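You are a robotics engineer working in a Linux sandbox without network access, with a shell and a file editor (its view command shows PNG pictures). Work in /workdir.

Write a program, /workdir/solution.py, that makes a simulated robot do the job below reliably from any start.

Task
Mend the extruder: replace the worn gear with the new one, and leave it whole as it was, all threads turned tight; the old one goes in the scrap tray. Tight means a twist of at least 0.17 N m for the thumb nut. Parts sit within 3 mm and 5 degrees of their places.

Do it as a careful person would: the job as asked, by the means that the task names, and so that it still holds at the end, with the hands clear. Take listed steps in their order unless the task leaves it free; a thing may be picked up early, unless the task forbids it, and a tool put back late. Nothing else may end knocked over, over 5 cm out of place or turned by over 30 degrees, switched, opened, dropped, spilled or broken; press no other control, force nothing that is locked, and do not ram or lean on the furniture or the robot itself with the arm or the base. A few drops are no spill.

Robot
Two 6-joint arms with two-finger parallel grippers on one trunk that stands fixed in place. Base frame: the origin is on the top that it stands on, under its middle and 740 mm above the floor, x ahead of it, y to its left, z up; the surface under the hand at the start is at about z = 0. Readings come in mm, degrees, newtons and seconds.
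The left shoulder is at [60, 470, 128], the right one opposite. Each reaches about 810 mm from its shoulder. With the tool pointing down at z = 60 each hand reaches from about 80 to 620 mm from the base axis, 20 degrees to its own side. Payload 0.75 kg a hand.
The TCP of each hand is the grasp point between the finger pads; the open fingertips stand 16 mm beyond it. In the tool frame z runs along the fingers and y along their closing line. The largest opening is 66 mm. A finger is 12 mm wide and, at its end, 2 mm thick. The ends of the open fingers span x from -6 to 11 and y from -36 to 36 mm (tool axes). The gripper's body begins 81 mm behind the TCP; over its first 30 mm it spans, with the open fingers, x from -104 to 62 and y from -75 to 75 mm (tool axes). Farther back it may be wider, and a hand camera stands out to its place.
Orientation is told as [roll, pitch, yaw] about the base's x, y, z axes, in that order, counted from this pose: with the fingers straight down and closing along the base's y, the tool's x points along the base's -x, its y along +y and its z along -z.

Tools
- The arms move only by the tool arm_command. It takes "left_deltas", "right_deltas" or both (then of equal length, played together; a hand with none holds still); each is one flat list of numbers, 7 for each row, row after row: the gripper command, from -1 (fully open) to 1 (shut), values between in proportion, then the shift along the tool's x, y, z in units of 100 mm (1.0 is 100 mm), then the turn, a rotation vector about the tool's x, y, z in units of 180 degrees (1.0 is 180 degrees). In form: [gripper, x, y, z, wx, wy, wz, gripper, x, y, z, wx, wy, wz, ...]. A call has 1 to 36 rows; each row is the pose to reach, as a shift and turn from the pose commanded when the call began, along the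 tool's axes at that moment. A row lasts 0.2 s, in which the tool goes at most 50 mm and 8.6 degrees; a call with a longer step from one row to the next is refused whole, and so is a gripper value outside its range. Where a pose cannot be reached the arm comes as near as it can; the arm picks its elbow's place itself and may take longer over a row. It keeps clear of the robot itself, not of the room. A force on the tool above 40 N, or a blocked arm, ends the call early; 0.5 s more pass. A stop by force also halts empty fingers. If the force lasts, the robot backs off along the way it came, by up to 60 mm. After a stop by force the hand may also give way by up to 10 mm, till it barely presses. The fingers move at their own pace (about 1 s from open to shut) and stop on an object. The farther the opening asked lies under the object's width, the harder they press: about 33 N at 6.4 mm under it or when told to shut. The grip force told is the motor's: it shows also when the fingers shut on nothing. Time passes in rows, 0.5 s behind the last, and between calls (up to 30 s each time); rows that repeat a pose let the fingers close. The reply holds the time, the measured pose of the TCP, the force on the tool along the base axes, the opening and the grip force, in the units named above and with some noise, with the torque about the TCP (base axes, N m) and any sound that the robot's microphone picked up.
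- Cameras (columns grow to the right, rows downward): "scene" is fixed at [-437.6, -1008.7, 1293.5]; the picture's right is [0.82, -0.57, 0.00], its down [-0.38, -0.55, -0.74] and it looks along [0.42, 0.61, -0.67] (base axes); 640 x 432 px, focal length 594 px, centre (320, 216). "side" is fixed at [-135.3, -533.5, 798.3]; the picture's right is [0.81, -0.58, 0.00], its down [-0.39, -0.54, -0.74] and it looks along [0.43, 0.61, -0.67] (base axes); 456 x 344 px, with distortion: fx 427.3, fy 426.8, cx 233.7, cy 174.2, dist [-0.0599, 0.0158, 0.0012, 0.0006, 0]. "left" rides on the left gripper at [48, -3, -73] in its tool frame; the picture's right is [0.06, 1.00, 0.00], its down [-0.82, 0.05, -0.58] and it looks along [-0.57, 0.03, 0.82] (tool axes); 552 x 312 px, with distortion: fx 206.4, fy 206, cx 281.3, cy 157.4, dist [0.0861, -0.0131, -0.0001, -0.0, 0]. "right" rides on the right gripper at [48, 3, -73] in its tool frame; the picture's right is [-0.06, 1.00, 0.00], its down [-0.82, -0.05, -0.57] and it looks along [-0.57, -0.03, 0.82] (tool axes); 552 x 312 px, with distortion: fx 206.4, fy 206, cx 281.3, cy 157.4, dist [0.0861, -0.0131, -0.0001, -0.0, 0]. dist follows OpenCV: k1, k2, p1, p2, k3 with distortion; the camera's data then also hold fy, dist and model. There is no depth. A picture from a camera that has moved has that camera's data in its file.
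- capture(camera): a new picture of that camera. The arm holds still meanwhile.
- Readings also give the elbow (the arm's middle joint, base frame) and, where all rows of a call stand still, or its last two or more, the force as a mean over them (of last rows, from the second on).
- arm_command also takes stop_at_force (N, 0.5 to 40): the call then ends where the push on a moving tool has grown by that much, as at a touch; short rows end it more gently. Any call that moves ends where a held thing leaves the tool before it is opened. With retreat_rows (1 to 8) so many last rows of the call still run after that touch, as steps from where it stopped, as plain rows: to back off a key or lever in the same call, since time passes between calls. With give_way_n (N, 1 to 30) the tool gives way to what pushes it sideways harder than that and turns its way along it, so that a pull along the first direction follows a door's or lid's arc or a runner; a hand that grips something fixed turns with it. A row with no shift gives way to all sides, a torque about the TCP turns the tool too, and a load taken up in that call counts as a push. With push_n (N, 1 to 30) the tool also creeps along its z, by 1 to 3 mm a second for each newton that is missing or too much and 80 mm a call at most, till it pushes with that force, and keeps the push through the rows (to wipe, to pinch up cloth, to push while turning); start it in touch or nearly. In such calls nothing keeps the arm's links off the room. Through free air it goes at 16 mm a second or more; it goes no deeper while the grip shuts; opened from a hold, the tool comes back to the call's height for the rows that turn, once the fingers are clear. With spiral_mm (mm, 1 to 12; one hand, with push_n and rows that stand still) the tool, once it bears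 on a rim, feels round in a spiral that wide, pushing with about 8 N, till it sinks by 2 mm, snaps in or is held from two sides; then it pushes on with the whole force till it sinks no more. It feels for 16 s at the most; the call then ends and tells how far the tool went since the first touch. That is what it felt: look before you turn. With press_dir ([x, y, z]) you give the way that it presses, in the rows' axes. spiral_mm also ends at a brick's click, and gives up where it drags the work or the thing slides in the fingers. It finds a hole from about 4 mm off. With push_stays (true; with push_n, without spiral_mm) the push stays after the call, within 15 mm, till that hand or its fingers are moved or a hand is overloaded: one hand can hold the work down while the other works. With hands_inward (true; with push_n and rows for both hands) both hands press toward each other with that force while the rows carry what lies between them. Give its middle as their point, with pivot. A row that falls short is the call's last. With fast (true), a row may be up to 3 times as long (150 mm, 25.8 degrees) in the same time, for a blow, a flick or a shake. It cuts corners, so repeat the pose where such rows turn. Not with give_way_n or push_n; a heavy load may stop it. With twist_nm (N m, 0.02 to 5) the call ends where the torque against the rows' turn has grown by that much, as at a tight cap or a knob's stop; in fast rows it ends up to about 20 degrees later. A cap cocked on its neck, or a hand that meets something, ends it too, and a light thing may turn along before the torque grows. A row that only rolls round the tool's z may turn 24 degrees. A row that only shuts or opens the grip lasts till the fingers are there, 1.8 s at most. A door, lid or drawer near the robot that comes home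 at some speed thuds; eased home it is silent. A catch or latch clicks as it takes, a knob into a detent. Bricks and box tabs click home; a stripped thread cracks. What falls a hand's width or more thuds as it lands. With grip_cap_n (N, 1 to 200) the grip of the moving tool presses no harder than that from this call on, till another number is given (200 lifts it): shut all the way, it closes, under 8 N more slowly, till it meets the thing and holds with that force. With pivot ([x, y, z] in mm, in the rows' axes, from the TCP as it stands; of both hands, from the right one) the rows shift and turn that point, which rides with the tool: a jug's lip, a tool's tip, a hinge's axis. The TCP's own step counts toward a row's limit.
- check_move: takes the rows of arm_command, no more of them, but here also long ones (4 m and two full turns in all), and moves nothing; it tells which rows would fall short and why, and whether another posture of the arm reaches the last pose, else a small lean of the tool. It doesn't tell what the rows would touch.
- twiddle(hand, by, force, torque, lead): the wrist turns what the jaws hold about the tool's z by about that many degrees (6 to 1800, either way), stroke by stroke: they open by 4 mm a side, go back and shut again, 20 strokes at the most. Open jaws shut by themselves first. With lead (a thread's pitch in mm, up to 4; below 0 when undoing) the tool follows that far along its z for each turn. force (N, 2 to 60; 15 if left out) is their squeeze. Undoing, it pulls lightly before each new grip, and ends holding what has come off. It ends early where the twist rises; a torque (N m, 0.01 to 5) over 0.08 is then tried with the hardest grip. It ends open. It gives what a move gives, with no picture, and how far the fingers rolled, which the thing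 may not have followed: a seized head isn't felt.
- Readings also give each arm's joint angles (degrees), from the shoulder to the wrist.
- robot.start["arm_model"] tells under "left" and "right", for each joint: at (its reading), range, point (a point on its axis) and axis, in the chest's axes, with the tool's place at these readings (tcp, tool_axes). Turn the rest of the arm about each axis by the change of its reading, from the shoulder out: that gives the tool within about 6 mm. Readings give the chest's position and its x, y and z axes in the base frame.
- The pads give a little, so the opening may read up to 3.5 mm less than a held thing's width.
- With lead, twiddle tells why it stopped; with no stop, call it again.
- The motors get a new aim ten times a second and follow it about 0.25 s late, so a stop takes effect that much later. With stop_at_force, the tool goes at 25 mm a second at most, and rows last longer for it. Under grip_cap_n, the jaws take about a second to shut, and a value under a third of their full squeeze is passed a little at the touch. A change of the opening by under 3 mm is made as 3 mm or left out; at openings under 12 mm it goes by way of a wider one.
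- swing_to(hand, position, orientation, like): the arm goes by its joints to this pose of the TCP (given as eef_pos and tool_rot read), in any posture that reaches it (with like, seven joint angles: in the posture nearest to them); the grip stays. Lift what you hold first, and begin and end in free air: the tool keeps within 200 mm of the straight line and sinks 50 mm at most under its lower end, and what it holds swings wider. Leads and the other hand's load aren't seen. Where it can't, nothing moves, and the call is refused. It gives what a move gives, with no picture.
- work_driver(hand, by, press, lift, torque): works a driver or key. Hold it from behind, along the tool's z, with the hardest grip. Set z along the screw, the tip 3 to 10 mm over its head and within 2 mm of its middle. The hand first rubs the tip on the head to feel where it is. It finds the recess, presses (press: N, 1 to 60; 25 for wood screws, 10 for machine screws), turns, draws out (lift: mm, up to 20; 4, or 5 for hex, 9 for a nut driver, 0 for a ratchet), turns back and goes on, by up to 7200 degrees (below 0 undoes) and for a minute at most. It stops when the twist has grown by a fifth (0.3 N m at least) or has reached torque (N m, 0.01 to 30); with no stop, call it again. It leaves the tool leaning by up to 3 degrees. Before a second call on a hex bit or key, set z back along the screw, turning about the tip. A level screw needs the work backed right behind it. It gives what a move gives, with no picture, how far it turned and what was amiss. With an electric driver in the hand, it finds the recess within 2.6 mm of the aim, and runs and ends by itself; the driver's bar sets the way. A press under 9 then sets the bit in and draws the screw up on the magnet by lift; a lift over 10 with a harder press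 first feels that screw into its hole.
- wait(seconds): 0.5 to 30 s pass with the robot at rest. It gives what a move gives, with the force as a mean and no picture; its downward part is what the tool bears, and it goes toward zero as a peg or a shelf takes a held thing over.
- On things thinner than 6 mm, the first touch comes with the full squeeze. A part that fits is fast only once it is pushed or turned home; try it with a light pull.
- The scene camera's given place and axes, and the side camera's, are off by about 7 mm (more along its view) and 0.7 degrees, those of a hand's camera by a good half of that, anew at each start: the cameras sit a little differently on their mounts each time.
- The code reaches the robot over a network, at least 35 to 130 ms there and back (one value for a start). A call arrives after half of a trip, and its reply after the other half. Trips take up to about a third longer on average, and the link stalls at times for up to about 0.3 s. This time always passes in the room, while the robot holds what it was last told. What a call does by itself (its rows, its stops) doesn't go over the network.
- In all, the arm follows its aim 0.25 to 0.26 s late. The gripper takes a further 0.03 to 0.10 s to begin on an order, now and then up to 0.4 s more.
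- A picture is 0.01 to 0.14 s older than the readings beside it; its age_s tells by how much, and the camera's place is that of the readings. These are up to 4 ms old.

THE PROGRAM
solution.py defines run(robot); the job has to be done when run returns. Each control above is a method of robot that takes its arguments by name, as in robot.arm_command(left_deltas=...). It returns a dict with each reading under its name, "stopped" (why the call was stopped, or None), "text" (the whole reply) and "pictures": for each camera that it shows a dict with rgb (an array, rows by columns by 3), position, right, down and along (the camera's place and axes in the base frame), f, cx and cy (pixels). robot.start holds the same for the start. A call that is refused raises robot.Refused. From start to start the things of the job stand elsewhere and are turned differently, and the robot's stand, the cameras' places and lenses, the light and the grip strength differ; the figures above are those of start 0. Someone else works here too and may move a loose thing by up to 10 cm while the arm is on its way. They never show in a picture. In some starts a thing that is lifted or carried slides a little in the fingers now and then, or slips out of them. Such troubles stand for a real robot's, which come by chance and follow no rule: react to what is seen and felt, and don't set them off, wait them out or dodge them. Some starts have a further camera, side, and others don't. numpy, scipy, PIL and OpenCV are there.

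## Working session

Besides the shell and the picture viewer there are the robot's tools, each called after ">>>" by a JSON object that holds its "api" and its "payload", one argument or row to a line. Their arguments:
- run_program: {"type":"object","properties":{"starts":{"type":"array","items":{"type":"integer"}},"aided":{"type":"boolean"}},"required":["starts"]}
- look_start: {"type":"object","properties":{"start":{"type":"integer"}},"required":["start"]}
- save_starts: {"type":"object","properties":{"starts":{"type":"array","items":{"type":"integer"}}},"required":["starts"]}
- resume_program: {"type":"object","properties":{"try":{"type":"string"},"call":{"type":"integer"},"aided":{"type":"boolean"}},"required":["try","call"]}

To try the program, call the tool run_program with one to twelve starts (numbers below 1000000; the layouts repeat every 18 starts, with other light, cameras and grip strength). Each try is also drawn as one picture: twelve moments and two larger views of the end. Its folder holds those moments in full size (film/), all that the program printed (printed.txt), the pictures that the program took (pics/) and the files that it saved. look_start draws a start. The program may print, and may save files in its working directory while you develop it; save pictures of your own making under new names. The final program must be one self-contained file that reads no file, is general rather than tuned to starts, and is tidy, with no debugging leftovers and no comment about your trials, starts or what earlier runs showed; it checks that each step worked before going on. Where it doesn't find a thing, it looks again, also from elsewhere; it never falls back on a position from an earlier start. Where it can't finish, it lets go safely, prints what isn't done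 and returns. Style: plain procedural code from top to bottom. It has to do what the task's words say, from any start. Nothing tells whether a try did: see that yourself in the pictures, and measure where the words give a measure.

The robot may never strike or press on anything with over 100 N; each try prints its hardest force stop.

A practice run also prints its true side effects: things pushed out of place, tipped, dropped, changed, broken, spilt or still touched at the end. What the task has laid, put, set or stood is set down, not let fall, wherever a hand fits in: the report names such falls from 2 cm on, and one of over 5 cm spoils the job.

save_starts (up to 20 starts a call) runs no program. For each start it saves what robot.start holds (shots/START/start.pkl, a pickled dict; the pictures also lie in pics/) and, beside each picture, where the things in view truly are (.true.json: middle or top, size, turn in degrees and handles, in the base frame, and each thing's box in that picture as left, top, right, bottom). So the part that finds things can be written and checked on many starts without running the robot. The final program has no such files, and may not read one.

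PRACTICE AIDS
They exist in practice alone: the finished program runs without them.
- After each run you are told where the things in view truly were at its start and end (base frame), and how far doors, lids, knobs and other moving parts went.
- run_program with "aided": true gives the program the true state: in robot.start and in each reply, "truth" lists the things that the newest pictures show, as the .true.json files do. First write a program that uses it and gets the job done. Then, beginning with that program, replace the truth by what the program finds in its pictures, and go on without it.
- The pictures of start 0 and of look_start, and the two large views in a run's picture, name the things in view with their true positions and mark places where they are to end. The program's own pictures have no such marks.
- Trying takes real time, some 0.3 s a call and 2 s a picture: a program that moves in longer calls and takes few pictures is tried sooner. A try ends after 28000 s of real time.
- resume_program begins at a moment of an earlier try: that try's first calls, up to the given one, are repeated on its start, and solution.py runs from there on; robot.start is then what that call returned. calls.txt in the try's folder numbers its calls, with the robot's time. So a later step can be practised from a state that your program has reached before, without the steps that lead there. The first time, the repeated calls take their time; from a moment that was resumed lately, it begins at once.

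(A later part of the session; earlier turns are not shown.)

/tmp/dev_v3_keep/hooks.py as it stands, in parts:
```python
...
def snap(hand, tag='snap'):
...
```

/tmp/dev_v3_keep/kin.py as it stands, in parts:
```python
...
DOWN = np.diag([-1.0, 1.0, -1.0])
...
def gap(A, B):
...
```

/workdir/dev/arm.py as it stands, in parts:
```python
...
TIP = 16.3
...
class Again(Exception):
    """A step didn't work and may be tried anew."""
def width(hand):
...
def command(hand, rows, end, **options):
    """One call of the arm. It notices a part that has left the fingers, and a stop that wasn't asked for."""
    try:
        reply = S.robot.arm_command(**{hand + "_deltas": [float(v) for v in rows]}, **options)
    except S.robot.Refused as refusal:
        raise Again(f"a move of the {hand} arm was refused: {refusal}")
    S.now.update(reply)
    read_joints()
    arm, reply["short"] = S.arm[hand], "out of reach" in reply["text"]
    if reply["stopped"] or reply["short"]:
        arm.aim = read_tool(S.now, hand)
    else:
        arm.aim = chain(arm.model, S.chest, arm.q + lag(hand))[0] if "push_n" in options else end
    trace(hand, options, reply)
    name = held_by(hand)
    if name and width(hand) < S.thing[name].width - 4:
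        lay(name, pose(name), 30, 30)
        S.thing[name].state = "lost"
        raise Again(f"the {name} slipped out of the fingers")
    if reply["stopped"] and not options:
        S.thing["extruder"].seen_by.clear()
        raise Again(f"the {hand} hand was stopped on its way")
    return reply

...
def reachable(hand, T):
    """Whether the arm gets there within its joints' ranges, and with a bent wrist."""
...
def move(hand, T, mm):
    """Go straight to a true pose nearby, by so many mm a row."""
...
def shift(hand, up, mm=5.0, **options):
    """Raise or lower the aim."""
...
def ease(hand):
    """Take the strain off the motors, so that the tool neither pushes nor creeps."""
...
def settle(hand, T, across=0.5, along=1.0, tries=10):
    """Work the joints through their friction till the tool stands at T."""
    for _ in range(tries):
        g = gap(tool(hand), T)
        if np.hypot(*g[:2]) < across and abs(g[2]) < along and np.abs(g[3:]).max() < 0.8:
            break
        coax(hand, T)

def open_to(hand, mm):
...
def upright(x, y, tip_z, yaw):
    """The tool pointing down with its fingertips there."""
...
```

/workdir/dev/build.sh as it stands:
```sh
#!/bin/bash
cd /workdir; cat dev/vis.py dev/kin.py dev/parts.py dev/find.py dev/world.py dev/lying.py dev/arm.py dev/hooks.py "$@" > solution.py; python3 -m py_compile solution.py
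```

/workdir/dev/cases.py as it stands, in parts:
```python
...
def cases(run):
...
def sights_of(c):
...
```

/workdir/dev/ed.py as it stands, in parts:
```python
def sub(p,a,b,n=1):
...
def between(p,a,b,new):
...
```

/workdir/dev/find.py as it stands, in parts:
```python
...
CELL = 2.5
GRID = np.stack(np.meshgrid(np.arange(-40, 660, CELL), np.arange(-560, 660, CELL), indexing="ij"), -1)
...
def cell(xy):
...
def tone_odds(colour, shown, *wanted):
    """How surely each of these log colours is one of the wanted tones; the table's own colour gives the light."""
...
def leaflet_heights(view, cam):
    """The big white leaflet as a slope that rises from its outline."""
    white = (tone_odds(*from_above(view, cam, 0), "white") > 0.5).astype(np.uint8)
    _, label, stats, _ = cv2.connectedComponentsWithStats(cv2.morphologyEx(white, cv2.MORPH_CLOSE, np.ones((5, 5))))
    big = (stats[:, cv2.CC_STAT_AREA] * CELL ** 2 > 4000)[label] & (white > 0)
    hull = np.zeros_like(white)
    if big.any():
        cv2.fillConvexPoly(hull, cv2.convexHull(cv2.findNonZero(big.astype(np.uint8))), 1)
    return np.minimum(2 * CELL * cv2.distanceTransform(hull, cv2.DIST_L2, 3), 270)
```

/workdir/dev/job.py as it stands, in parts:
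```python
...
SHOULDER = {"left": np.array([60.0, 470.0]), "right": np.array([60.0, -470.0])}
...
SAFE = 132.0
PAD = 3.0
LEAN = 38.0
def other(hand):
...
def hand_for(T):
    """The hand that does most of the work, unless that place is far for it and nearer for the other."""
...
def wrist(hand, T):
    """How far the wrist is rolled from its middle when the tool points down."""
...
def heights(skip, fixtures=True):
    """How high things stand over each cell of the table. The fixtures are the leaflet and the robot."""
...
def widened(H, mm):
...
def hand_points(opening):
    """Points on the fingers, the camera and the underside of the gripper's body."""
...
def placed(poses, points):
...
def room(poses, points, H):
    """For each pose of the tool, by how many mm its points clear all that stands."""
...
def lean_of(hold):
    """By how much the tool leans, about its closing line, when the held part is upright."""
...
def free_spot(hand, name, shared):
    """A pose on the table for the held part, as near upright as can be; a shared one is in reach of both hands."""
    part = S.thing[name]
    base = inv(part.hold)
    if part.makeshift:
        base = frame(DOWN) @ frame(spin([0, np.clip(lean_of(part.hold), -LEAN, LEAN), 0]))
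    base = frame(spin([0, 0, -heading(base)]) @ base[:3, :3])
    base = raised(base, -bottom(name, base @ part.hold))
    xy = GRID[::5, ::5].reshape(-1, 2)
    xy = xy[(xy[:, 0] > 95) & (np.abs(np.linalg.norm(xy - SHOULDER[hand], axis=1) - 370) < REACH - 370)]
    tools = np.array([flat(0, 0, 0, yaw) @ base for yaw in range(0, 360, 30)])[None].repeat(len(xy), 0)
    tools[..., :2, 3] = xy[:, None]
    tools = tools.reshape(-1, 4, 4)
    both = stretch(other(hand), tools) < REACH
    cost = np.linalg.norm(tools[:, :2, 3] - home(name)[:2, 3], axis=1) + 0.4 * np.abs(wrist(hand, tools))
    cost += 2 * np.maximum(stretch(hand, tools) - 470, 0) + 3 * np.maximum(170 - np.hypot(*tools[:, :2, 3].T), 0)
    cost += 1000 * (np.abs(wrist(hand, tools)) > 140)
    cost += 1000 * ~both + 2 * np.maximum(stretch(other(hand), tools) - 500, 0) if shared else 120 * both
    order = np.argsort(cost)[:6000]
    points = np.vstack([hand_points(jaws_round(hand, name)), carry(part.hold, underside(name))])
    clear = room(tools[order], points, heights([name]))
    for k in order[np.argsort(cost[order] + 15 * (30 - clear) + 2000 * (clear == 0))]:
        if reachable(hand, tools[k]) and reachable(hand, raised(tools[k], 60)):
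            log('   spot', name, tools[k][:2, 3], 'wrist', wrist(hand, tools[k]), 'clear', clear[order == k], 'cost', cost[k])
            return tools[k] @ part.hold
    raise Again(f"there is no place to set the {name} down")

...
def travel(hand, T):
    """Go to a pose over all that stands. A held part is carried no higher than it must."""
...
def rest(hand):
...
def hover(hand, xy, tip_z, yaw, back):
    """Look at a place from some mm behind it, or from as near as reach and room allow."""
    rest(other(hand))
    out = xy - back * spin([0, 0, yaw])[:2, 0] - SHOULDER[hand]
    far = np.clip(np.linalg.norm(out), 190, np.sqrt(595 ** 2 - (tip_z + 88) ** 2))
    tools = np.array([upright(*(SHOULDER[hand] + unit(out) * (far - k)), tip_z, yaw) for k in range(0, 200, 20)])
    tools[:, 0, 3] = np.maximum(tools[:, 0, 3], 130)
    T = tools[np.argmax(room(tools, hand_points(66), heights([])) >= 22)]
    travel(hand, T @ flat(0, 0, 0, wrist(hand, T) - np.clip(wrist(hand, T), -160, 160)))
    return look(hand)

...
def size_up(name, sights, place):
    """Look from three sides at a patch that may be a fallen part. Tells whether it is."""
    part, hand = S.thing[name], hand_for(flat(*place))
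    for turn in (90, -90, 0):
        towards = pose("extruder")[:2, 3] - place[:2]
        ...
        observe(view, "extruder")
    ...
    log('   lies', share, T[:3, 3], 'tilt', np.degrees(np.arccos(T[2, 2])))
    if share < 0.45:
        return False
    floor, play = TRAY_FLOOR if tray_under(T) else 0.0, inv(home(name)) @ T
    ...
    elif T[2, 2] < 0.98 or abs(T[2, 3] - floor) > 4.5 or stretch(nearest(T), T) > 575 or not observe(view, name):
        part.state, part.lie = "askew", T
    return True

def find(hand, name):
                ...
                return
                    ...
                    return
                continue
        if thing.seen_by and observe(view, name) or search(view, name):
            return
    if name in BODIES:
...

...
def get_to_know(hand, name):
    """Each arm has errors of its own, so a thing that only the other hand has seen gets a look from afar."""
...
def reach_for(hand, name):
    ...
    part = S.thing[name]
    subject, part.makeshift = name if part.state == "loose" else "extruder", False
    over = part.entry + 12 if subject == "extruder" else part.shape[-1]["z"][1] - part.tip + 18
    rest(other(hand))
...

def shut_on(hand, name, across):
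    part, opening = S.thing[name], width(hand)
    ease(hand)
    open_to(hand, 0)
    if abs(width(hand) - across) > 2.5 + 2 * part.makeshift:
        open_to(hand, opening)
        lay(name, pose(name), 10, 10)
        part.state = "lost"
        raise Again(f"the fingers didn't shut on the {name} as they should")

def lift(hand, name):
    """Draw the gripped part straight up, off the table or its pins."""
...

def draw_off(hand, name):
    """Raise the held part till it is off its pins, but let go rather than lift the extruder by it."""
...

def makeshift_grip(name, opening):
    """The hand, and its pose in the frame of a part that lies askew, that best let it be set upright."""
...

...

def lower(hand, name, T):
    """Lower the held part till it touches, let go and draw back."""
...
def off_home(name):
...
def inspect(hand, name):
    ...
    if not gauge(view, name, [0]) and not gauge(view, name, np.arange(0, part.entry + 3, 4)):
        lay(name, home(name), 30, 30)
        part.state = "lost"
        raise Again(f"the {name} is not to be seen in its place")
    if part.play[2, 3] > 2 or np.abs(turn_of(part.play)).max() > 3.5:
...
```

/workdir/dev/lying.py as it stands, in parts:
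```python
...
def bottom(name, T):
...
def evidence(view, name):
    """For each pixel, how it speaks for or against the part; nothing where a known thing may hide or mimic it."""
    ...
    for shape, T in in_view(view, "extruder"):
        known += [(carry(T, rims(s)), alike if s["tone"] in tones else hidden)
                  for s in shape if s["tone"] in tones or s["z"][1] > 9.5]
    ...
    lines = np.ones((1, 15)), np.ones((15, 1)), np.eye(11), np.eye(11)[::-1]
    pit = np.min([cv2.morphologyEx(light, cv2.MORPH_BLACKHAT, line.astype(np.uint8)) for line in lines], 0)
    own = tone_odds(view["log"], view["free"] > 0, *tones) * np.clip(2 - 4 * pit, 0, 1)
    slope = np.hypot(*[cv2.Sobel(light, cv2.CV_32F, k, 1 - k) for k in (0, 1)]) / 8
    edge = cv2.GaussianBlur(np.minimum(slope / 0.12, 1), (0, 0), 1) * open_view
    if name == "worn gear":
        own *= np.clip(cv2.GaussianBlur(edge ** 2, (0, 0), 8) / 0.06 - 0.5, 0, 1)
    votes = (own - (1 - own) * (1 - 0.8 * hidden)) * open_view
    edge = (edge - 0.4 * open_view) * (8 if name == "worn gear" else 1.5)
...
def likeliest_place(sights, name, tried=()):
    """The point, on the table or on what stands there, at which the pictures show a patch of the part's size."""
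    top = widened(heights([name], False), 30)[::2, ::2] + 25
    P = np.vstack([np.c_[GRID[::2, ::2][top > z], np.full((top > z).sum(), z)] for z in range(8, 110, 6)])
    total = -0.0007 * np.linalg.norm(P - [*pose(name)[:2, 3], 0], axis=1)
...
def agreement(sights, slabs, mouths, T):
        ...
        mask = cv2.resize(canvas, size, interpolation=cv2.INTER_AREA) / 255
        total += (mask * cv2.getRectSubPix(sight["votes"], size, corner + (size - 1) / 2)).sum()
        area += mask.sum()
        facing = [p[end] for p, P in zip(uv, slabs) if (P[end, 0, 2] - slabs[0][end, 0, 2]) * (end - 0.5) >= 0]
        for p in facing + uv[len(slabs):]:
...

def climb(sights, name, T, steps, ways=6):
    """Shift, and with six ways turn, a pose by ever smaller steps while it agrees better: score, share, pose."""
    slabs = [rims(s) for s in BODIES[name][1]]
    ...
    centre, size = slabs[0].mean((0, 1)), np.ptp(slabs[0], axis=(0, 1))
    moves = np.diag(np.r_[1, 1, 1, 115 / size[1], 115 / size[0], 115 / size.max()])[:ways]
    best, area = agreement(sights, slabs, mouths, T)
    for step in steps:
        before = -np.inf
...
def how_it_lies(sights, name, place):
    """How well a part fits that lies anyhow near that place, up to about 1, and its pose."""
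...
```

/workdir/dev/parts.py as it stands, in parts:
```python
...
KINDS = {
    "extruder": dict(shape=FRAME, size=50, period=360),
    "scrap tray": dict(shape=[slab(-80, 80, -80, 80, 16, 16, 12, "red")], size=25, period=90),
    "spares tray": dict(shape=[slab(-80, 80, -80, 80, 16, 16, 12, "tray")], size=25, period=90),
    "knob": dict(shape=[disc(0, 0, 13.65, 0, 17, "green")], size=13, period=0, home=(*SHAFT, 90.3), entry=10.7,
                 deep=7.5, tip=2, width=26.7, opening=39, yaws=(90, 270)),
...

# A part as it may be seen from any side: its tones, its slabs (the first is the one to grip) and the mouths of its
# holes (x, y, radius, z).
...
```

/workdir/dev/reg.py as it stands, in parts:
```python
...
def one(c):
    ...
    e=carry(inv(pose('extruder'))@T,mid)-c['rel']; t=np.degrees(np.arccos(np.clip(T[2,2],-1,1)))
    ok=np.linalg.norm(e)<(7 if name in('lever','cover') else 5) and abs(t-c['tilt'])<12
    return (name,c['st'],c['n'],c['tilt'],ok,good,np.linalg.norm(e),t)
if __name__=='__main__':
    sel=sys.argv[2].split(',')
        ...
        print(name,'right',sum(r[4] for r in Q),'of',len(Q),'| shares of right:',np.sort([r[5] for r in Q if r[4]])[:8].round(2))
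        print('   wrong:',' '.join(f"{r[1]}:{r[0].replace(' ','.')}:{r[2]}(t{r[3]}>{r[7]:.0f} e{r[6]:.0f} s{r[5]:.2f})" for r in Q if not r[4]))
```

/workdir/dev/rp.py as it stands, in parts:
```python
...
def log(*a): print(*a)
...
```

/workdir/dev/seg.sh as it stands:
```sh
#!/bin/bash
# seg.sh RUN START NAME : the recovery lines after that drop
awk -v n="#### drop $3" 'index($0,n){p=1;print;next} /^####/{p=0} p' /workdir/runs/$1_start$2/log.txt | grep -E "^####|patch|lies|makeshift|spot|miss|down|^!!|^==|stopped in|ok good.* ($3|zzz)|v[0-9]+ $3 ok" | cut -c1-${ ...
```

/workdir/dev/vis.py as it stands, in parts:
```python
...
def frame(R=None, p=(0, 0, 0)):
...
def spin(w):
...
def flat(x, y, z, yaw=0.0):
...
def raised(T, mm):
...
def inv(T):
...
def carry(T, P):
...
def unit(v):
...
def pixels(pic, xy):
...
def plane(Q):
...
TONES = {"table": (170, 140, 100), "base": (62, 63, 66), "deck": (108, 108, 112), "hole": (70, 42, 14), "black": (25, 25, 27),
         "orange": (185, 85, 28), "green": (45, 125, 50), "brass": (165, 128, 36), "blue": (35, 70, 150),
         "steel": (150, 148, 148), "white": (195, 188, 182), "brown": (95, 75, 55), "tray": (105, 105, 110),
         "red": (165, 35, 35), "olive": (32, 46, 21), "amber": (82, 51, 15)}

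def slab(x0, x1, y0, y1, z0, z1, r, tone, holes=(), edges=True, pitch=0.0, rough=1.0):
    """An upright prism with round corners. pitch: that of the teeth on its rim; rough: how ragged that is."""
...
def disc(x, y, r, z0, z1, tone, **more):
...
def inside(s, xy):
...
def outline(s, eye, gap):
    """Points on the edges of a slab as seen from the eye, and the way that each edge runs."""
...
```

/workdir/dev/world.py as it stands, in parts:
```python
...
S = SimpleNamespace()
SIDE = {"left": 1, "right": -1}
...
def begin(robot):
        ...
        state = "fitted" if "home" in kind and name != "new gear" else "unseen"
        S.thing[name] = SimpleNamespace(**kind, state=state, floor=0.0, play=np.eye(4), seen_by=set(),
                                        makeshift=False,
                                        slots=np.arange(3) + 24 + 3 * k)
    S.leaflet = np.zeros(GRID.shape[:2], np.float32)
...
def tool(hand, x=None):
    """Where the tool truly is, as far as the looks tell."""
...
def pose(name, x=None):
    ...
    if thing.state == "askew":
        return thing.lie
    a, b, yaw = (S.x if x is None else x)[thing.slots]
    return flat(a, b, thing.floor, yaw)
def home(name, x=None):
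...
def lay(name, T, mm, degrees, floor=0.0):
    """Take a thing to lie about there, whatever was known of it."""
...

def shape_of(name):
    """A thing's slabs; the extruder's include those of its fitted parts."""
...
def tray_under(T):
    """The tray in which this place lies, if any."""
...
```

View /workdir/pics/m.png

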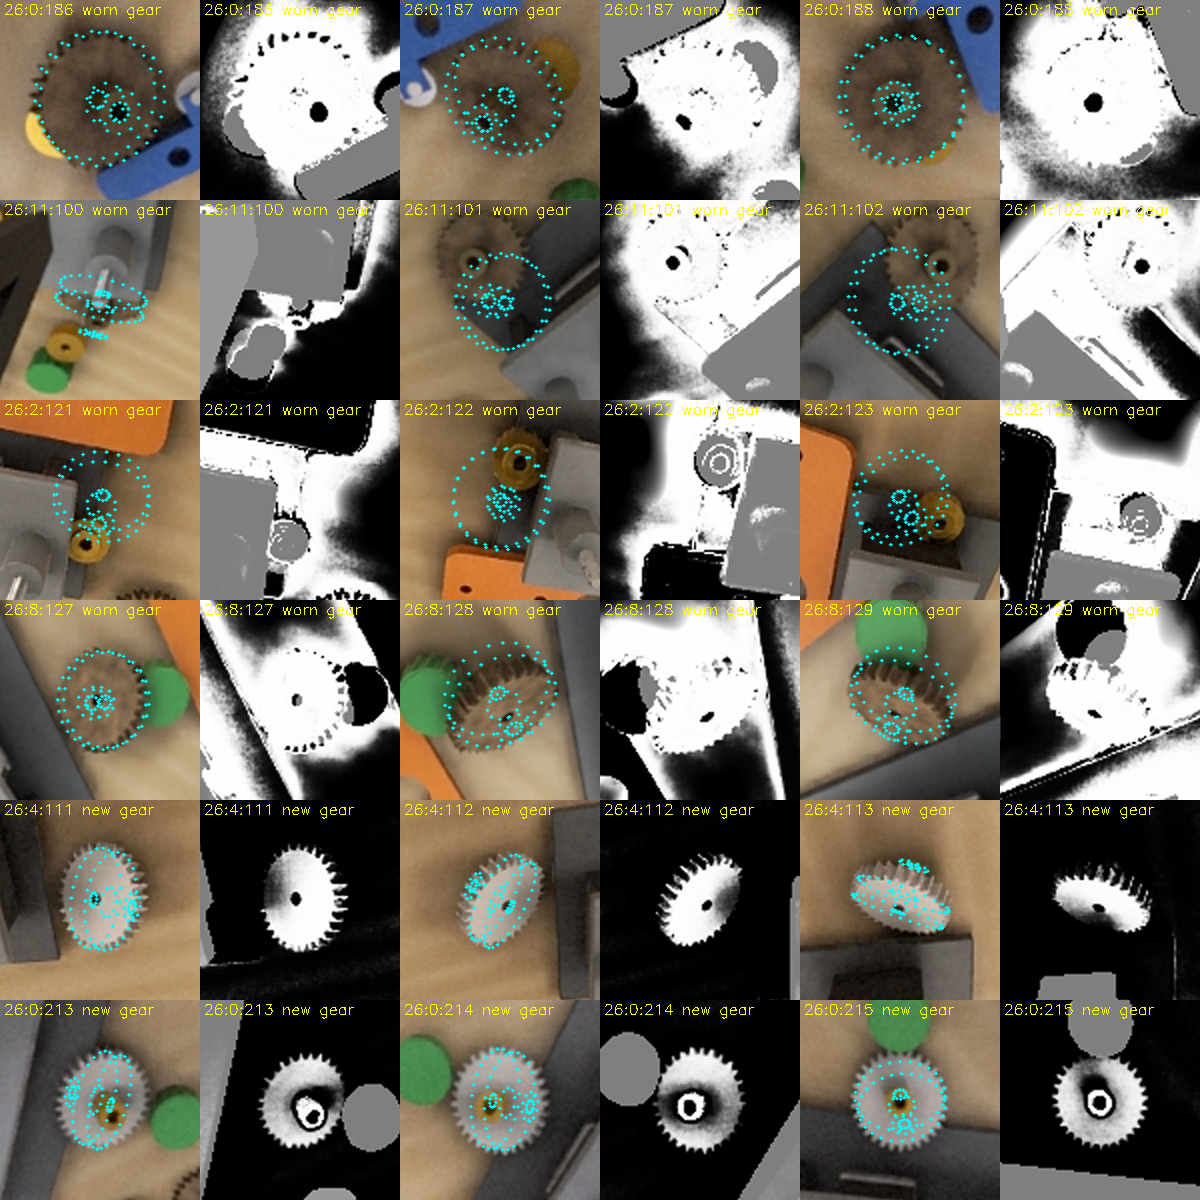

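```bash
cd /workdir/dev; cat > t29.py <<'EOF'
from cases import *
C=cases(26)
def norm(v):
    col=v['log']; sh=v['free']>0
    wood = sh & (col[..., 0] - col[..., 2] > 0.2) & (np.abs(col[..., 0] - col[..., 1] - 0.15) < 0.25)
    return np.exp(col-np.median(col[wood],0)+np.log(np.array(TONES['table'])+12.))-12
for st,name in ((4,'new gear'),(0,'new gear'),(3,'new gear'),(10,'new gear'),(8,'new gear'),(7,'new gear')):
    c=[c for c in C if c['st']==st and c['name']==name][0]; vs,ss=sights_of(c); p=likeliest_place(ss,name)[1]
    for v,s in list(zip(vs,ss))[1:]:
        u=pixels(v['pic'],plane(carry(s['back'],p))).astype(int); N=norm(v)[u[1]-25:u[1]+25,u[0]-25:u[0]+25].reshape(-1,3); vo=s['votes'][u[1]-25:u[1]+25,u[0]-25:u[0]+25].ravel()
        ch=np.log((N[:,0]+12)/(N[:,2]+12)); m=(ch<0.33)&(N[:,0]>75)
        print(st,'pos',np.median(N[m&(vo>.5)],0).round(),'neg',np.median(N[m&(vo<-.5)],0).round() if (m&(vo<-.5)).any() else '',(m&(vo<-.5)).sum(), 'other', np.median(N[~m],0).round())
EOF
python3 t29.py 2>&1 | grep -v Warn
```

```text
4 pos [181. 175. 174.] neg [105.  95.  87.] 340 other [111.  87.  64.]
4 pos [174. 165. 164.] neg [99. 89. 81.] 431 other [74. 56. 40.]
0 pos [154. 147. 141.] neg [102.  95.  89.] 399 other [110.  88.  61.]
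0 pos [150. 142. 136.] neg [101.  93.  84.] 230 other [109.  93.  61.]
3 pos [156. 148. 143.] neg [97. 91. 83.] 274 other [93. 75. 41.]
3 pos [158. 151. 147.] neg [104.  96.  88.] 298 other [96. 78. 41.]
10 pos [164. 159. 151.] neg [97. 91. 81.] 172 other [142. 119.  89.]
10 pos [155. 146. 139.] neg [104.  97.  90.] 192 other [140. 113.  81.]
8 pos [160. 150. 142.] neg [96. 89. 84.] 354 other [103.  74.  25.]
8 pos [157. 148. 140.] neg [102.  94.  86.] 254 other [72. 50. 16.]
7 pos [170. 162. 158.] neg [100.  91.  81.] 183 other [139. 112.  81.]
7 pos [171. 167. 153.] neg [104.  97.  84.] 143 other [162. 133.  90.]
```

```bash
cd /workdir/dev; cat ed.py; python3 - <<'EOF'
from ed import *
sub('vis.py','"amber": (82, 51, 15)}','"amber": (82, 51, 15), "dun": (103, 95, 87)}')
s=open('parts.py').read()
i=s.index('# A part as it may be seen')
s=s[:i]+'''# A part as it may lie after a fall. tones: those that it shows from any side; slabs: its body; mouths: those of its
# holes (x, y, radius, z); holds: where it can be taken (x, y, z, width, yaws of the tool, greatest tilt to be left in).
ANY = range(0, 360, 15)
GEAR_BODY = dict(slabs=[disc(0, 0, 22, 0, 8, ""), disc(0, 0, 6.7, 8, 21.7, "")], mouths=[(0, 0, 3, 0), (0, 0, 3, 21.7)],
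                 holds=[(0, 0, 4, 45, ANY, 115), (0, 0, 16, 12.5, ANY, 20)])
NUT_BODY = dict(tones=("brass", "amber", "orange"), slabs=[disc(0, 0, 11.7, 3, 13, ""), disc(0, 0, 6.75, 0, 3, "")],
                mouths=[(0, 0, 2.9, 0), (0, 0, 2.9, 13)], holds=[(0, 0, 8, 22.5, ANY, 115)])
BODIES = {
    "knob": dict(tones=("green", "olive"), slabs=[disc(0, 0, 13.8, 0, 17.5, "")], mouths=[(0, 0, 2.6, 0)],
                 holds=[(0, 0, 8.7, 26.7, ANY, 115)]),
    "nut A": NUT_BODY,
    "nut B": NUT_BODY,
    "cover": dict(tones=("orange", "amber"), slabs=KINDS["cover"]["shape"],
                  mouths=[(*hole, z) for hole in ((18.8, 0, 13.8), (-54, 0, 3), (54, 16, 3), (-13, 0, 3.5)) for z in (0, 6)],
                  holds=[(x, 0, 3, 51, (0, 180), 30) for x in (0, -25, 25, -50)] + [(50, 0, 3, 36, (90, 270), 30)]),
    "lever": dict(tones=("blue",), slabs=[slab(-9, 9, -28.8, 47, 0, 11.9, 5.3, ""), slab(-21, -6, 15, 27, 9.9, 11.9, 0.01, "")],
                  mouths=[(0, y, 4.3, z) for y in (5, 37) for z in (0, 11.9)],
                  holds=[(0, y, 6, 17, (90, 270), 30) for y in (0, -18, 38)] + [(-18.3, 21, 6.2, 15.5, (0, 180), 102)]),
    "worn gear": dict(GEAR_BODY, tones=("brown", "black")),
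    "new gear": dict(GEAR_BODY, tones=("white", "steel", "dun", "brass")),
}
'''
open('parts.py','w').write(s)
for f in ('lying.py','job.py','cases.py','t25.py','reg.py'):
    s=open(f).read()
    for k,n in enumerate(('tones','slabs','mouths')):
        s=s.replace(f"BODIES[name][{k}]",f'BODIES[name]["{n}"]').replace(f"BODIES[c['name']][{k}]",f"BODIES[c['name']]['{n}']")
    open(f,'w').write(s)
between('find.py','    return np.minimum(2 * CELL * cv2.dist','\n','    return np.minimum(2 * CELL * np.maximum.accumulate(hull, 0).cumsum(0), 270)')
sub('find.py','"""The big white leaflet as a slope that rises from its outline."""','"""The big white leaflet as a slope that rises from its near edge."""')
EOF
tail -12 find.py
```

```text
def sub(p,a,b,n=1):
    p='/workdir/dev/'+p; s=open(p).read(); assert s.count(a)>=1,(p,a)
    if n==1: assert s.count(a)==1,(p,a,s.count(a))
    open(p,'w').write(s.replace(a,b))
def between(p,a,b,new):
    p='/workdir/dev/'+p; s=open(p).read(); i=s.index(a); j=s.index(b,i+1) if b else len(s)
    open(p,'w').write(s[:i]+new+s[j:])
        best[np.linalg.norm(GRID - GRID[i], axis=2) < CELL * n] = -1
    return found

def leaflet_heights(view, cam):
    """The big white leaflet as a slope that rises from its near edge."""
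    white = (tone_odds(*from_above(view, cam, 0), "white") > 0.5).astype(np.uint8)
    _, label, stats, _ = cv2.connectedComponentsWithStats(cv2.morphologyEx(white, cv2.MORPH_CLOSE, np.ones((5, 5))))
    big = (stats[:, cv2.CC_STAT_AREA] * CELL ** 2 > 4000)[label] & (white > 0)
    hull = np.zeros_like(white)
    if big.any():
        cv2.fillConvexPoly(hull, cv2.convexHull(cv2.findNonZero(big.astype(np.uint8))), 1)
    return np.minimum(2 * CELL * np.maximum.accumulate(hull, 0).cumsum(0), 270)
```

```bash
cd /workdir/dev; python3 - <<'EOF'
from ed import *
sub('lying.py','''cv2.morphologyEx(light, cv2.MORPH_BLACKHAT, line.astype(np.uint8)) for line in lines], 0)
''','''cv2.morphologyEx(cv2.GaussianBlur(light, (0, 0), 1), cv2.MORPH_BLACKHAT, line.astype(np.uint8))
                  for line in lines], 0)
''')
sub('lying.py','''        own *= np.clip(cv2.GaussianBlur(edge ** 2, (0, 0), 8) / 0.06 - 0.5, 0, 1)
''','''        bore = (pit > 0.35) & (open_view * (1 - cv2.dilate(hidden, np.ones((5, 5)))) > 0)
        own *= np.clip(cv2.GaussianBlur(edge ** 2, (0, 0), 8) / 0.06 - 0.5, 0, 1)
        own *= np.clip(2 - cv2.distanceTransform(1 - bore.astype(np.uint8), cv2.DIST_L2, 3) / 30, 0, 1)
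''')
sub('lying.py','''    top = widened(heights([name], False), 30)[::2, ::2] + 25
    P =''','''    within = np.min([np.linalg.norm(GRID - shoulder, axis=2) for shoulder in SHOULDER.values()], 0) < 610
    top = ((widened(heights([name], False), 30) + 25) * within * (S.leaflet < 20))[::2, ::2]
    P =''')
sub('lying.py','''        total += (mask * cv2.getRectSubPix(sight["votes"], size, corner + (size - 1) / 2)).sum()
        area += mask.sum()
''','''        votes = mask * cv2.getRectSubPix(sight["votes"], size, corner + (size - 1) / 2)
        total, area = total + votes.sum(), area + 0.3 * mask.sum() + 0.7 * np.abs(votes).sum()
''')
sub('lying.py','''def climb(sights, name, T, steps, ways=6):
    """Shift, and with six ways turn, a pose by ever smaller steps while it agrees better: score, share, pose."""''','''def climb(sights, name, T, steps, level=False):
    """Move a pose by ever smaller steps, anyhow or only level, while it agrees better: score, share, pose."""''')
sub('lying.py','''115 / size.max()])[:ways]
''','''115 / size.max()])
    moves = np.c_[T[:2, :3], np.zeros((2, 3))] if level else moves
''')
s=open('reg.py').read().replace("np.linalg.norm(e)<(7 if name in('lever','cover') else 5) and abs(t-c['tilt'])<12","np.linalg.norm(e[:2])<13 and abs(e[2])<4.5 and abs(t-c['tilt'])<16").replace("np.linalg.norm(e),t)","np.linalg.norm(e),t,e[2])").replace("e{r[6]:.0f} ","e{r[6]:.0f} z{r[8]:.0f} ")
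open('reg.py','w').write(s)
EOF
export OMP_NUM_THREADS=1 OPENBLAS_NUM_THREADS=1; time python3 reg.py 26 nut,knob,worn,new
```

```text
kno right 10 of 14 | shares of right: [0.87 0.88 0.94 0.94 0.94 0.94 0.95 0.95]
   wrong: 1:knob:0(t180>150 e459 z-227 s0.09) 8:knob:0(t0>38 e54 z4 s0.62) 9:knob:0(t0>87 e89 z-32 s0.41) 9:knob:1(t0>3 e68 z-0 s0.93)
new right 18 of 19 | shares of right: [0.61 0.63 0.67 0.69 0.69 0.7  0.71 0.73]
   wrong: 3:new.gear:1(t30>29 e30 z-16 s0.41)
nut right 28 of 28 | shares of right: [0.67 0.72 0.73 0.75 0.77 0.77 0.8  0.81]
   wrong: 
wor right 12 of 15 | shares of right: [1.23 1.26 1.29 1.29 1.3  1.3  1.3  1.31]
   wrong: 2:worn.gear:0(t180>20 e77 z9 s0.91) 8:worn.gear:0(t140>32 e14 z7 s1.15) 8:worn.gear:1(t140>21 e13 z6 s1.20)
real	2m46.073s
user	5m24.639s
sys	0m0.979s
```

```bash
cd /workdir/dev; export OMP_NUM_THREADS=1; python3 cases.py 26 8:knob:0 9:knob:0 2:worn.gear:0 1:cover:0 5:lever:0 | grep -v fits; sh seg.sh 026 8 knob 8; sh seg.sh 026 9 knob 8; sh seg.sh 026 1 cover 12
```

```text
8:knob:0 [-121. -119.    9.] 0 -> 0.62 [ -70.1  -136.11   13.09] 38.0
9:knob:0 [-34. 120.   9.] 0 -> 0.41 [-116.51  119.63  -23.17] 87.0
2:worn.gear:0 [-125.   60.   11.] 180 -> 0.91 [-90.09 -10.65  13.63] 20.0
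1:cover:0 [ -31. -100.   10.] 6 -> 0.68 [ -87.76 -153.22    1.95] 178.0
5:lever:0 [-115.  -60.    6.] 180 -> 0.76 [-118.54  -63.65    6.06] 167.0
#### drop knob [-121, -119, 9] t0
== drop_knob 75.4
   patch 0.770424556705538 [345. 270.   8.]
   lies 0.4810443928677304 [279.5 234.7   6. ] tilt 38.51364223171105
   makeshift left [  0 -30   7   0] slant 9.055872646129343 cost -30.283238206161197
   miss [-3.9  1.5 -8.2  1.1  1.7  0.4]
   spot knob [297.5 190. ] wrist 19.69491427925101 clear [30.] cost 107.20414057470911
151.5 l [-39.5 -89.6  11.8] F [ 2.8 -2.6 -2.2] Mz -0.16 q6 62 w 26.4 {'stop_at_force': 3} stopped in row 3 (left hand): the force on the tool changed 
#### drop knob [-34, 120, 9] t0
== drop_knob 77.3
   patch 0.7238965286521492 [375. 180.  14.]
   lies -0.2555647956772774 [386.9 166.6 -19.9] tilt 73.37443082224
   patch 0.7201263919963503 [380. 250.   8.]
   lies 0.9150540199494799 [378.8 249.1  -0.3] tilt 0.3022471502718989
  v18 knob ok good 0.97 n 57 sur 0.1 d [-0.3 -0.  -0.  -0.  -0.1 -0. ]
== make_sure_knob 168.3
#### drop cover [-31, -100, 10] t6
== drop_cover 745.7
   patch 0.6767586255283489 [185. 245.  14.]
   lies 0.6026487853026877 [170.9 294.8   4.2] tilt 178.6006749804421
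!! the cover lies where or how it can't be taken and righted
== again_782 782.8
   patch 0.6926370468621756 [195. 320.   8.]
   lies 0.7318362155019277 [170.5 295.4  -1.5] tilt 0.7327354925598176
  v92 cover ok good 1.00 n 100 sur 0.3 d [ 0.1  0.1 -0.2  0.  -0.  -0.2]
== make_sure_cover 832.3
== grab_lever 870.1
   spot lever [297.5  52.5] wrist 30.36608521282332 clear [30.] cost 187.49195585351825
```

View /workdir/pics/m.png

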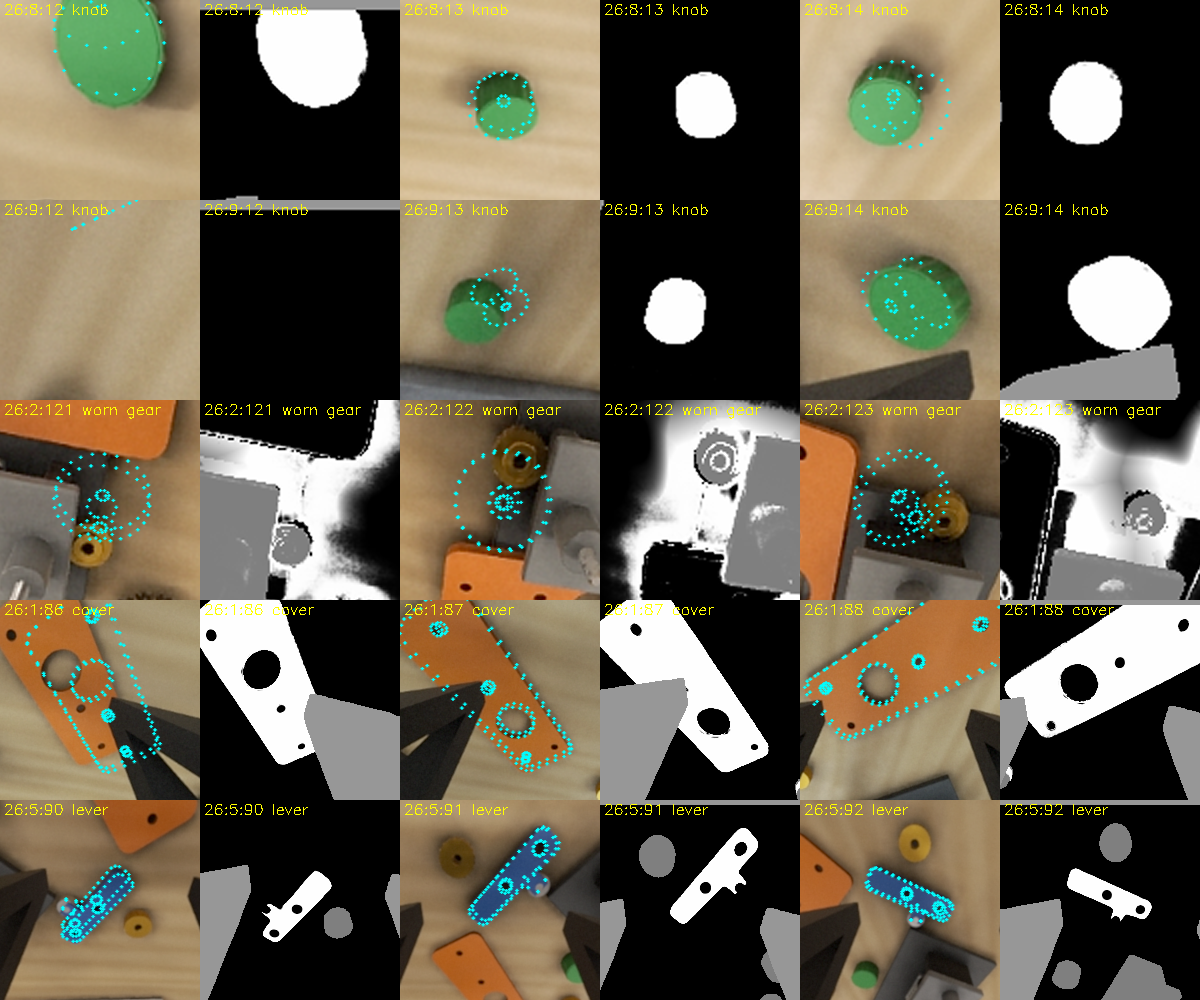

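```bash
cd /workdir/dev; python3 - <<'EOF'
from ed import *
# state
sub('world.py','''        S.thing[name] = SimpleNamespace(**kind, state=state, floor=0.0, play=np.eye(4), seen_by=set(),
                                        makeshift=False,
                                        slots=np.arange(3) + 24 + 3 * k)''','''        S.thing[name] = SimpleNamespace(**kind, state=state, floor=0.0, play=np.eye(4), seen_by=set(), makeshift=0,
                                        slots=np.arange(3) + 24 + 3 * k)''')
sub('world.py','''        return thing.lie
''','''        return pose("extruder", x) @ thing.lie
''')
sub('world.py','''def shape_of(name):''','''def lose(name):
    lay(name, pose(name), 30, 30)
    S.thing[name].state = "lost"

def shape_of(name):''')
sub('arm.py','''    if name and width(hand) < S.thing[name].width - 4:
        lay(name, pose(name), 30, 30)
        S.thing[name].state = "lost"
''','''    if name and width(hand) < S.thing[name].across - 4:
        lose(name)
''')
sub('arm.py','''        if np.hypot(*g[:2]) < across and abs(g[2]) < along and np.abs(g[3:]).max() < 0.8:
            break
''','''        there = np.hypot(*g[:2]) < across and abs(g[2]) < along and np.abs(g[3:]).max() < 0.8
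        if there or np.linalg.norm(S.now[hand + "_wrist_force"]) > 28:
            break
''')
sub('job.py','''        base = frame(DOWN) @ frame(spin([0, np.clip(lean_of(part.hold), -LEAN, LEAN), 0]))
''','''        lean = lean_of(part.hold)
        lean -= 180 * np.sign(lean) * (abs(lean) > LEAN + part.makeshift + 1)
        base = frame(DOWN) @ frame(spin([0, np.clip(lean, -LEAN, LEAN), 0]))
''')
between('job.py','''    far = np.clip(np.linalg.norm(out), 190''','''    travel(hand, T @ flat(0, 0, 0, wrist''','''    far = np.clip(np.linalg.norm(out), 190, np.sqrt(595 ** 2 - (max(tip_z, SAFE) + 88) ** 2))
    tools = np.array([upright(*(SHOULDER[hand] + unit(out) * k), tip_z, yaw) for k in np.arange(far, 180, -20)])
    tools[:, 0, 3] = np.maximum(tools[:, 0, 3], 130)
    clear = np.minimum(room(tools, hand_points(66), heights([])), 22)
    T = raised(tools[clear.argmax()], 0 if clear.any() else max(SAFE - tip_z, 0))
''')
sub('job.py','''    if share < 0.45:
        return False''','''    if share < 0.5:
        return False''')
sub('job.py','''        part.state, part.lie = "askew", T
''','''        part.state, part.lie = "askew", inv(pose("extruder")) @ T
''')
sub('job.py','''                    return
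                continue
        if thing.seen_by''','''                    return
            if score > 0.15 or name in ("knob", "nut A", "nut B"):
                continue
        if thing.seen_by''')
sub('job.py','''else "extruder", False
''','''else "extruder", 0
''')
between('job.py','def shut_on(','def lift(','''def shut_on(hand, name, across):
    part, opening = S.thing[name], width(hand)
    ease(hand)
    open_to(hand, 0)
    part.across = width(hand)
    if abs(part.across - across) > (4 if part.makeshift else 2.5):
        open_to(hand, opening)
        lose(name)
        raise Again(f"the fingers didn't shut on the {name} as they should")

''')
between('job.py','def makeshift_grip(','def lower(','''def ways_to_take(name, x, y, z, across, yaws, tilt):
    """Poses of the tool on one hold of a part that lies askew, in the part's frame, and what speaks against each."""
    T, opening = pose(name), min(across + 17, 66)
    ways = [(yaw, lean, depth) for yaw in yaws for lean in range(-180, 180, 10) for depth in (2, 4, 7)]
    grips = np.array([flat(x, y, z, yaw) @ frame(DOWN) @ frame(spin([0, lean, 0])) @ frame(p=[-PAD, 0, depth - TIP])
                      for yaw, lean, depth in ways])
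    _, lean, depth = np.abs(ways).T
    slant = np.degrees(np.arccos(np.clip(-(T @ grips)[:, 2, 2], -1, 1)))
    cost = np.where(lean > LEAN + tilt, 330 - lean, np.maximum(lean - LEAN, 0)) + 0.3 * slant + 0.1 * lean - 3 * depth
    cost += 0.3 * np.hypot(x, y)
    fit = (slant < LEAN + 8) & ((lean <= LEAN + tilt) | (lean > 150 - LEAN))
    P = placed(grips, [(a, b * opening / 2, TIP - up) for a in (-2, 9) for b in (-1, 1) for up in range(0, 30, 3)])
    for s in BODIES[name]["slabs"]:
        fit &= ~(inside(s, P[..., :2]) & (P[..., 2] > s["z"][0]) & (P[..., 2] < s["z"][1])).any(1)
    grips, points, H = grips[fit], hand_points(opening), heights([name, tray_under(T)])
    P = placed(T @ grips, points)
    free = (P[..., 2] > widened(H, 3)[cell(P[..., :2])] + min(bottom(name, T), 4) + 0.5).all(1)
    return zip(grips[free], cost[fit][free] - np.minimum(room(T @ grips[free], points, H), 15))

def makeshift_grip(name):
    """The hand, its pose and the hold that best let a part that lies askew be righted, or else moved into the open."""
    T = pose(name)
    options = [(cost + 0.1 * abs(wrist(hand, T @ G)) + 25 * (hand != hand_for(T)), hand, G, hold)
               for hold in BODIES[name]["holds"] for G, cost in ways_to_take(name, *hold) for hand in SIDE]
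    for cost, hand, G, hold in sorted(options, key=lambda option: option[0]):
        if all(reachable(hand, T @ G @ flat(0, 0, -back)) for back in (0, 60)):
            log('   makeshift', hand, hold[:4], 'lean', lean_of(inv(G)), 'slant', np.degrees(np.arccos(-(T @ G)[2, 2] * .9999)), 'cost', cost)
            return hand, G, hold[3], hold[5]
    raise Again(f"the {name} lies where it can't be taken")

def pick_up(name):
    """Take a part that lies askew in whatever way it can be taken."""
    part = S.thing[name]
    try:
        hand, G, across, part.makeshift = makeshift_grip(name)
        rest(other(hand))
        get_to_know(hand, "extruder")
        S.arm[hand].grip = 1 - min(across + 17, 66) / 33
        travel(hand, pose(name) @ G @ flat(0, 0, -60))
        for back in (25, 3):
            _, share, T = climb([evidence(snap(hand), name)], name, pose(name), (4, 2, 1, 0.5), level=True)
            log('   refit', share, gap(pose(name), T)[:2])
            if share < 0.2 or np.linalg.norm(gap(pose(name), T)) > 15:
                raise Again(f"the {name} is not where it was")
            part.lie = inv(pose("extruder")) @ T
            move(hand, T @ G @ flat(0, 0, -back), 8)
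        settle(hand, T @ G, 1, 1.5, 4)
        log('   miss', gap(tool(hand), T @ G)); snap(hand)
        shut_on(hand, name, across)
    except Again:
        lose(name)
        raise
    part.state, part.hold = hand, inv(G)
    if np.linalg.norm(off_home(name)) < 30:
        draw_off(hand, name)
    shift(hand, 30, 4)

''')
sub('job.py','''        lay(name, home(name), 30, 30)
        part.state = "lost"
''','''        lose(name)
''')
EOF
grep -n '"lost"' job.py world.py arm.py; grep -n "makeshift" job.py world.py | cut -c1-160
```

```text
job.py:227:        if thing.state == "lost":
job.py:231:            thing.state, sight = "lost", evidence(view, name)
job.py:243:        thing.state, thing.seen_by = "lost", set()
job.py:255:                thing.state = "lost"
job.py:256:            if thing.state in ("unseen", "lost", "loose") and not thing.seen_by:
job.py:258:                    if not held_by(hand) and thing.state == "lost":
world.py:78:    S.thing[name].state = "lost"
world.py:98:        if n != name and thing.state not in ("fitted", "unseen", "lost", "askew"):
job.py:82:    if part.makeshift:
job.py:84:        lean -= 180 * np.sign(lean) * (abs(lean) > LEAN + part.makeshift + 1)
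job.py:253:            if thing.state in SIDE and thing.makeshift:
job.py:310:    subject, part.makeshift = name if part.state == "loose" else "extruder", 0
job.py:335:    if abs(part.across - across) > (4 if part.makeshift else 2.5):
job.py:398:def makeshift_grip(name):
job.py:405:            log('   makeshift', hand, hold[:4], 'lean', lean_of(inv(G)), 'slant', np.degrees(np.arccos(-(T @ G)[2, 2] * .9999)), 'cost', cost)
job.py:413:        hand, G, across, part.makeshift = makeshift_grip(name)
world.py:20:        S.thing[name] = SimpleNamespace(**kind, state=state, floor=0.0, play=np.eye(4), seen_by=set(), makeshift=0,
world.py:182:    if part.makeshift:
```

```bash
cd /workdir/dev; python3 - <<'EOF'
from ed import *
sub('lying.py','alike if s["tone"] in tones else hidden)','alike if s["tone"] == tones[0] else hidden)')
sub('lying.py','''    own = tone_odds(view["log"], view["free"] > 0, *tones) * np.clip(2 - 4 * pit, 0, 1)
''','''    main, every = (tone_odds(view["log"], view["free"] > 0, *wanted) for wanted in (tones[:1], tones))
    own = np.where(cv2.dilate(hidden, np.ones((7, 7))), main, every) * np.clip(2 - 4 * pit, 0, 1)
''')
sub('job.py','for depth in (2, 4, 7)]','for depth in (0, 2, 4, 7)]')
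EOF
export OMP_NUM_THREADS=1 OPENBLAS_NUM_THREADS=1; time python3 reg.py 26 nut,knob,worn,new,cover,lever
cat > t30.py <<'EOF'
from cases import *
import rp, multiprocessing as mp
out=[]
rp.log=lambda *a: out.append(' '.join(str(np.round(x)) if isinstance(x,float) else str(x) for x in a))
def one(c):
    out.clear(); vs,ss=sights_of(c); name=c['name']; sc,p=likeliest_place(ss,name); good,T=how_it_lies(ss,name,p); out.clear()
    part=S.thing[name]; part.state,part.lie='askew',inv(pose('extruder'))@T
    try:
        hand,G,across,part.makeshift=makeshift_grip(name); part.hold=inv(G); part.state=hand; S.now[hand+'_width']=across
        U=free_spot(hand,name,False); r=out[0]+f' -> tilt {np.degrees(np.arccos(np.clip(U[2,2],-1,1))):.0f}'
    except Again as e: r=str(e)
    return f"{c['st']}:{name} t{c['tilt']} {r}"
if __name__=='__main__':
    C=[c for c in cases(26) if c['rel'] is not None and c['n']==0 and (c['tilt']>8 or c['rel'][2]>14) and c['rel'][2]>0]
    with mp.Pool(2) as p:
        for r in sorted(p.map(one,C,1),key=lambda r:r.split(':')[1]): print(r.replace('   makeshift',''))
EOF
```

```text
cov right 18 of 20 | shares of right: [0.73 0.79 0.8  0.83 0.85 0.87 0.88 0.88]
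   wrong: 1:cover:0(t6>178 e78 z-8 s0.68) 1:cover:1(t6>1 e79 z-9 s0.86)
kno right 10 of 14 | shares of right: [0.82 0.85 0.94 0.94 0.94 0.94 0.95 0.95]
   wrong: 1:knob:0(t180>150 e459 z-227 s0.09) 8:knob:0(t0>38 e54 z4 s0.62) 9:knob:0(t0>87 e89 z-32 s0.41) 9:knob:1(t0>3 e68 z-0 s0.93)
lev right 17 of 17 | shares of right: [0.61 0.64 0.71 0.71 0.73 0.73 0.75 0.76]
   wrong: 
new right 16 of 19 | shares of right: [0.54 0.57 0.67 0.68 0.7  0.75 0.76 0.76]
   wrong: 11:new.gear:0(t58>88 e259 z-181 s0.00) 11:new.gear:1(t58>98 e651 z-645 s-0.69) 3:new.gear:1(t30>31 e6 z-5 s0.36)
nut right 28 of 28 | shares of right: [0.63 0.65 0.67 0.72 0.73 0.77 0.77 0.78]
   wrong: 
wor right 14 of 15 | shares of right: [1.21 1.24 1.24 1.25 1.27 1.27 1.29 1.29]
   wrong: 2:worn.gear:0(t180>37 e77 z1 s0.89)
real	6m13.013s
user	12m15.277s
sys	0m0.446s
```

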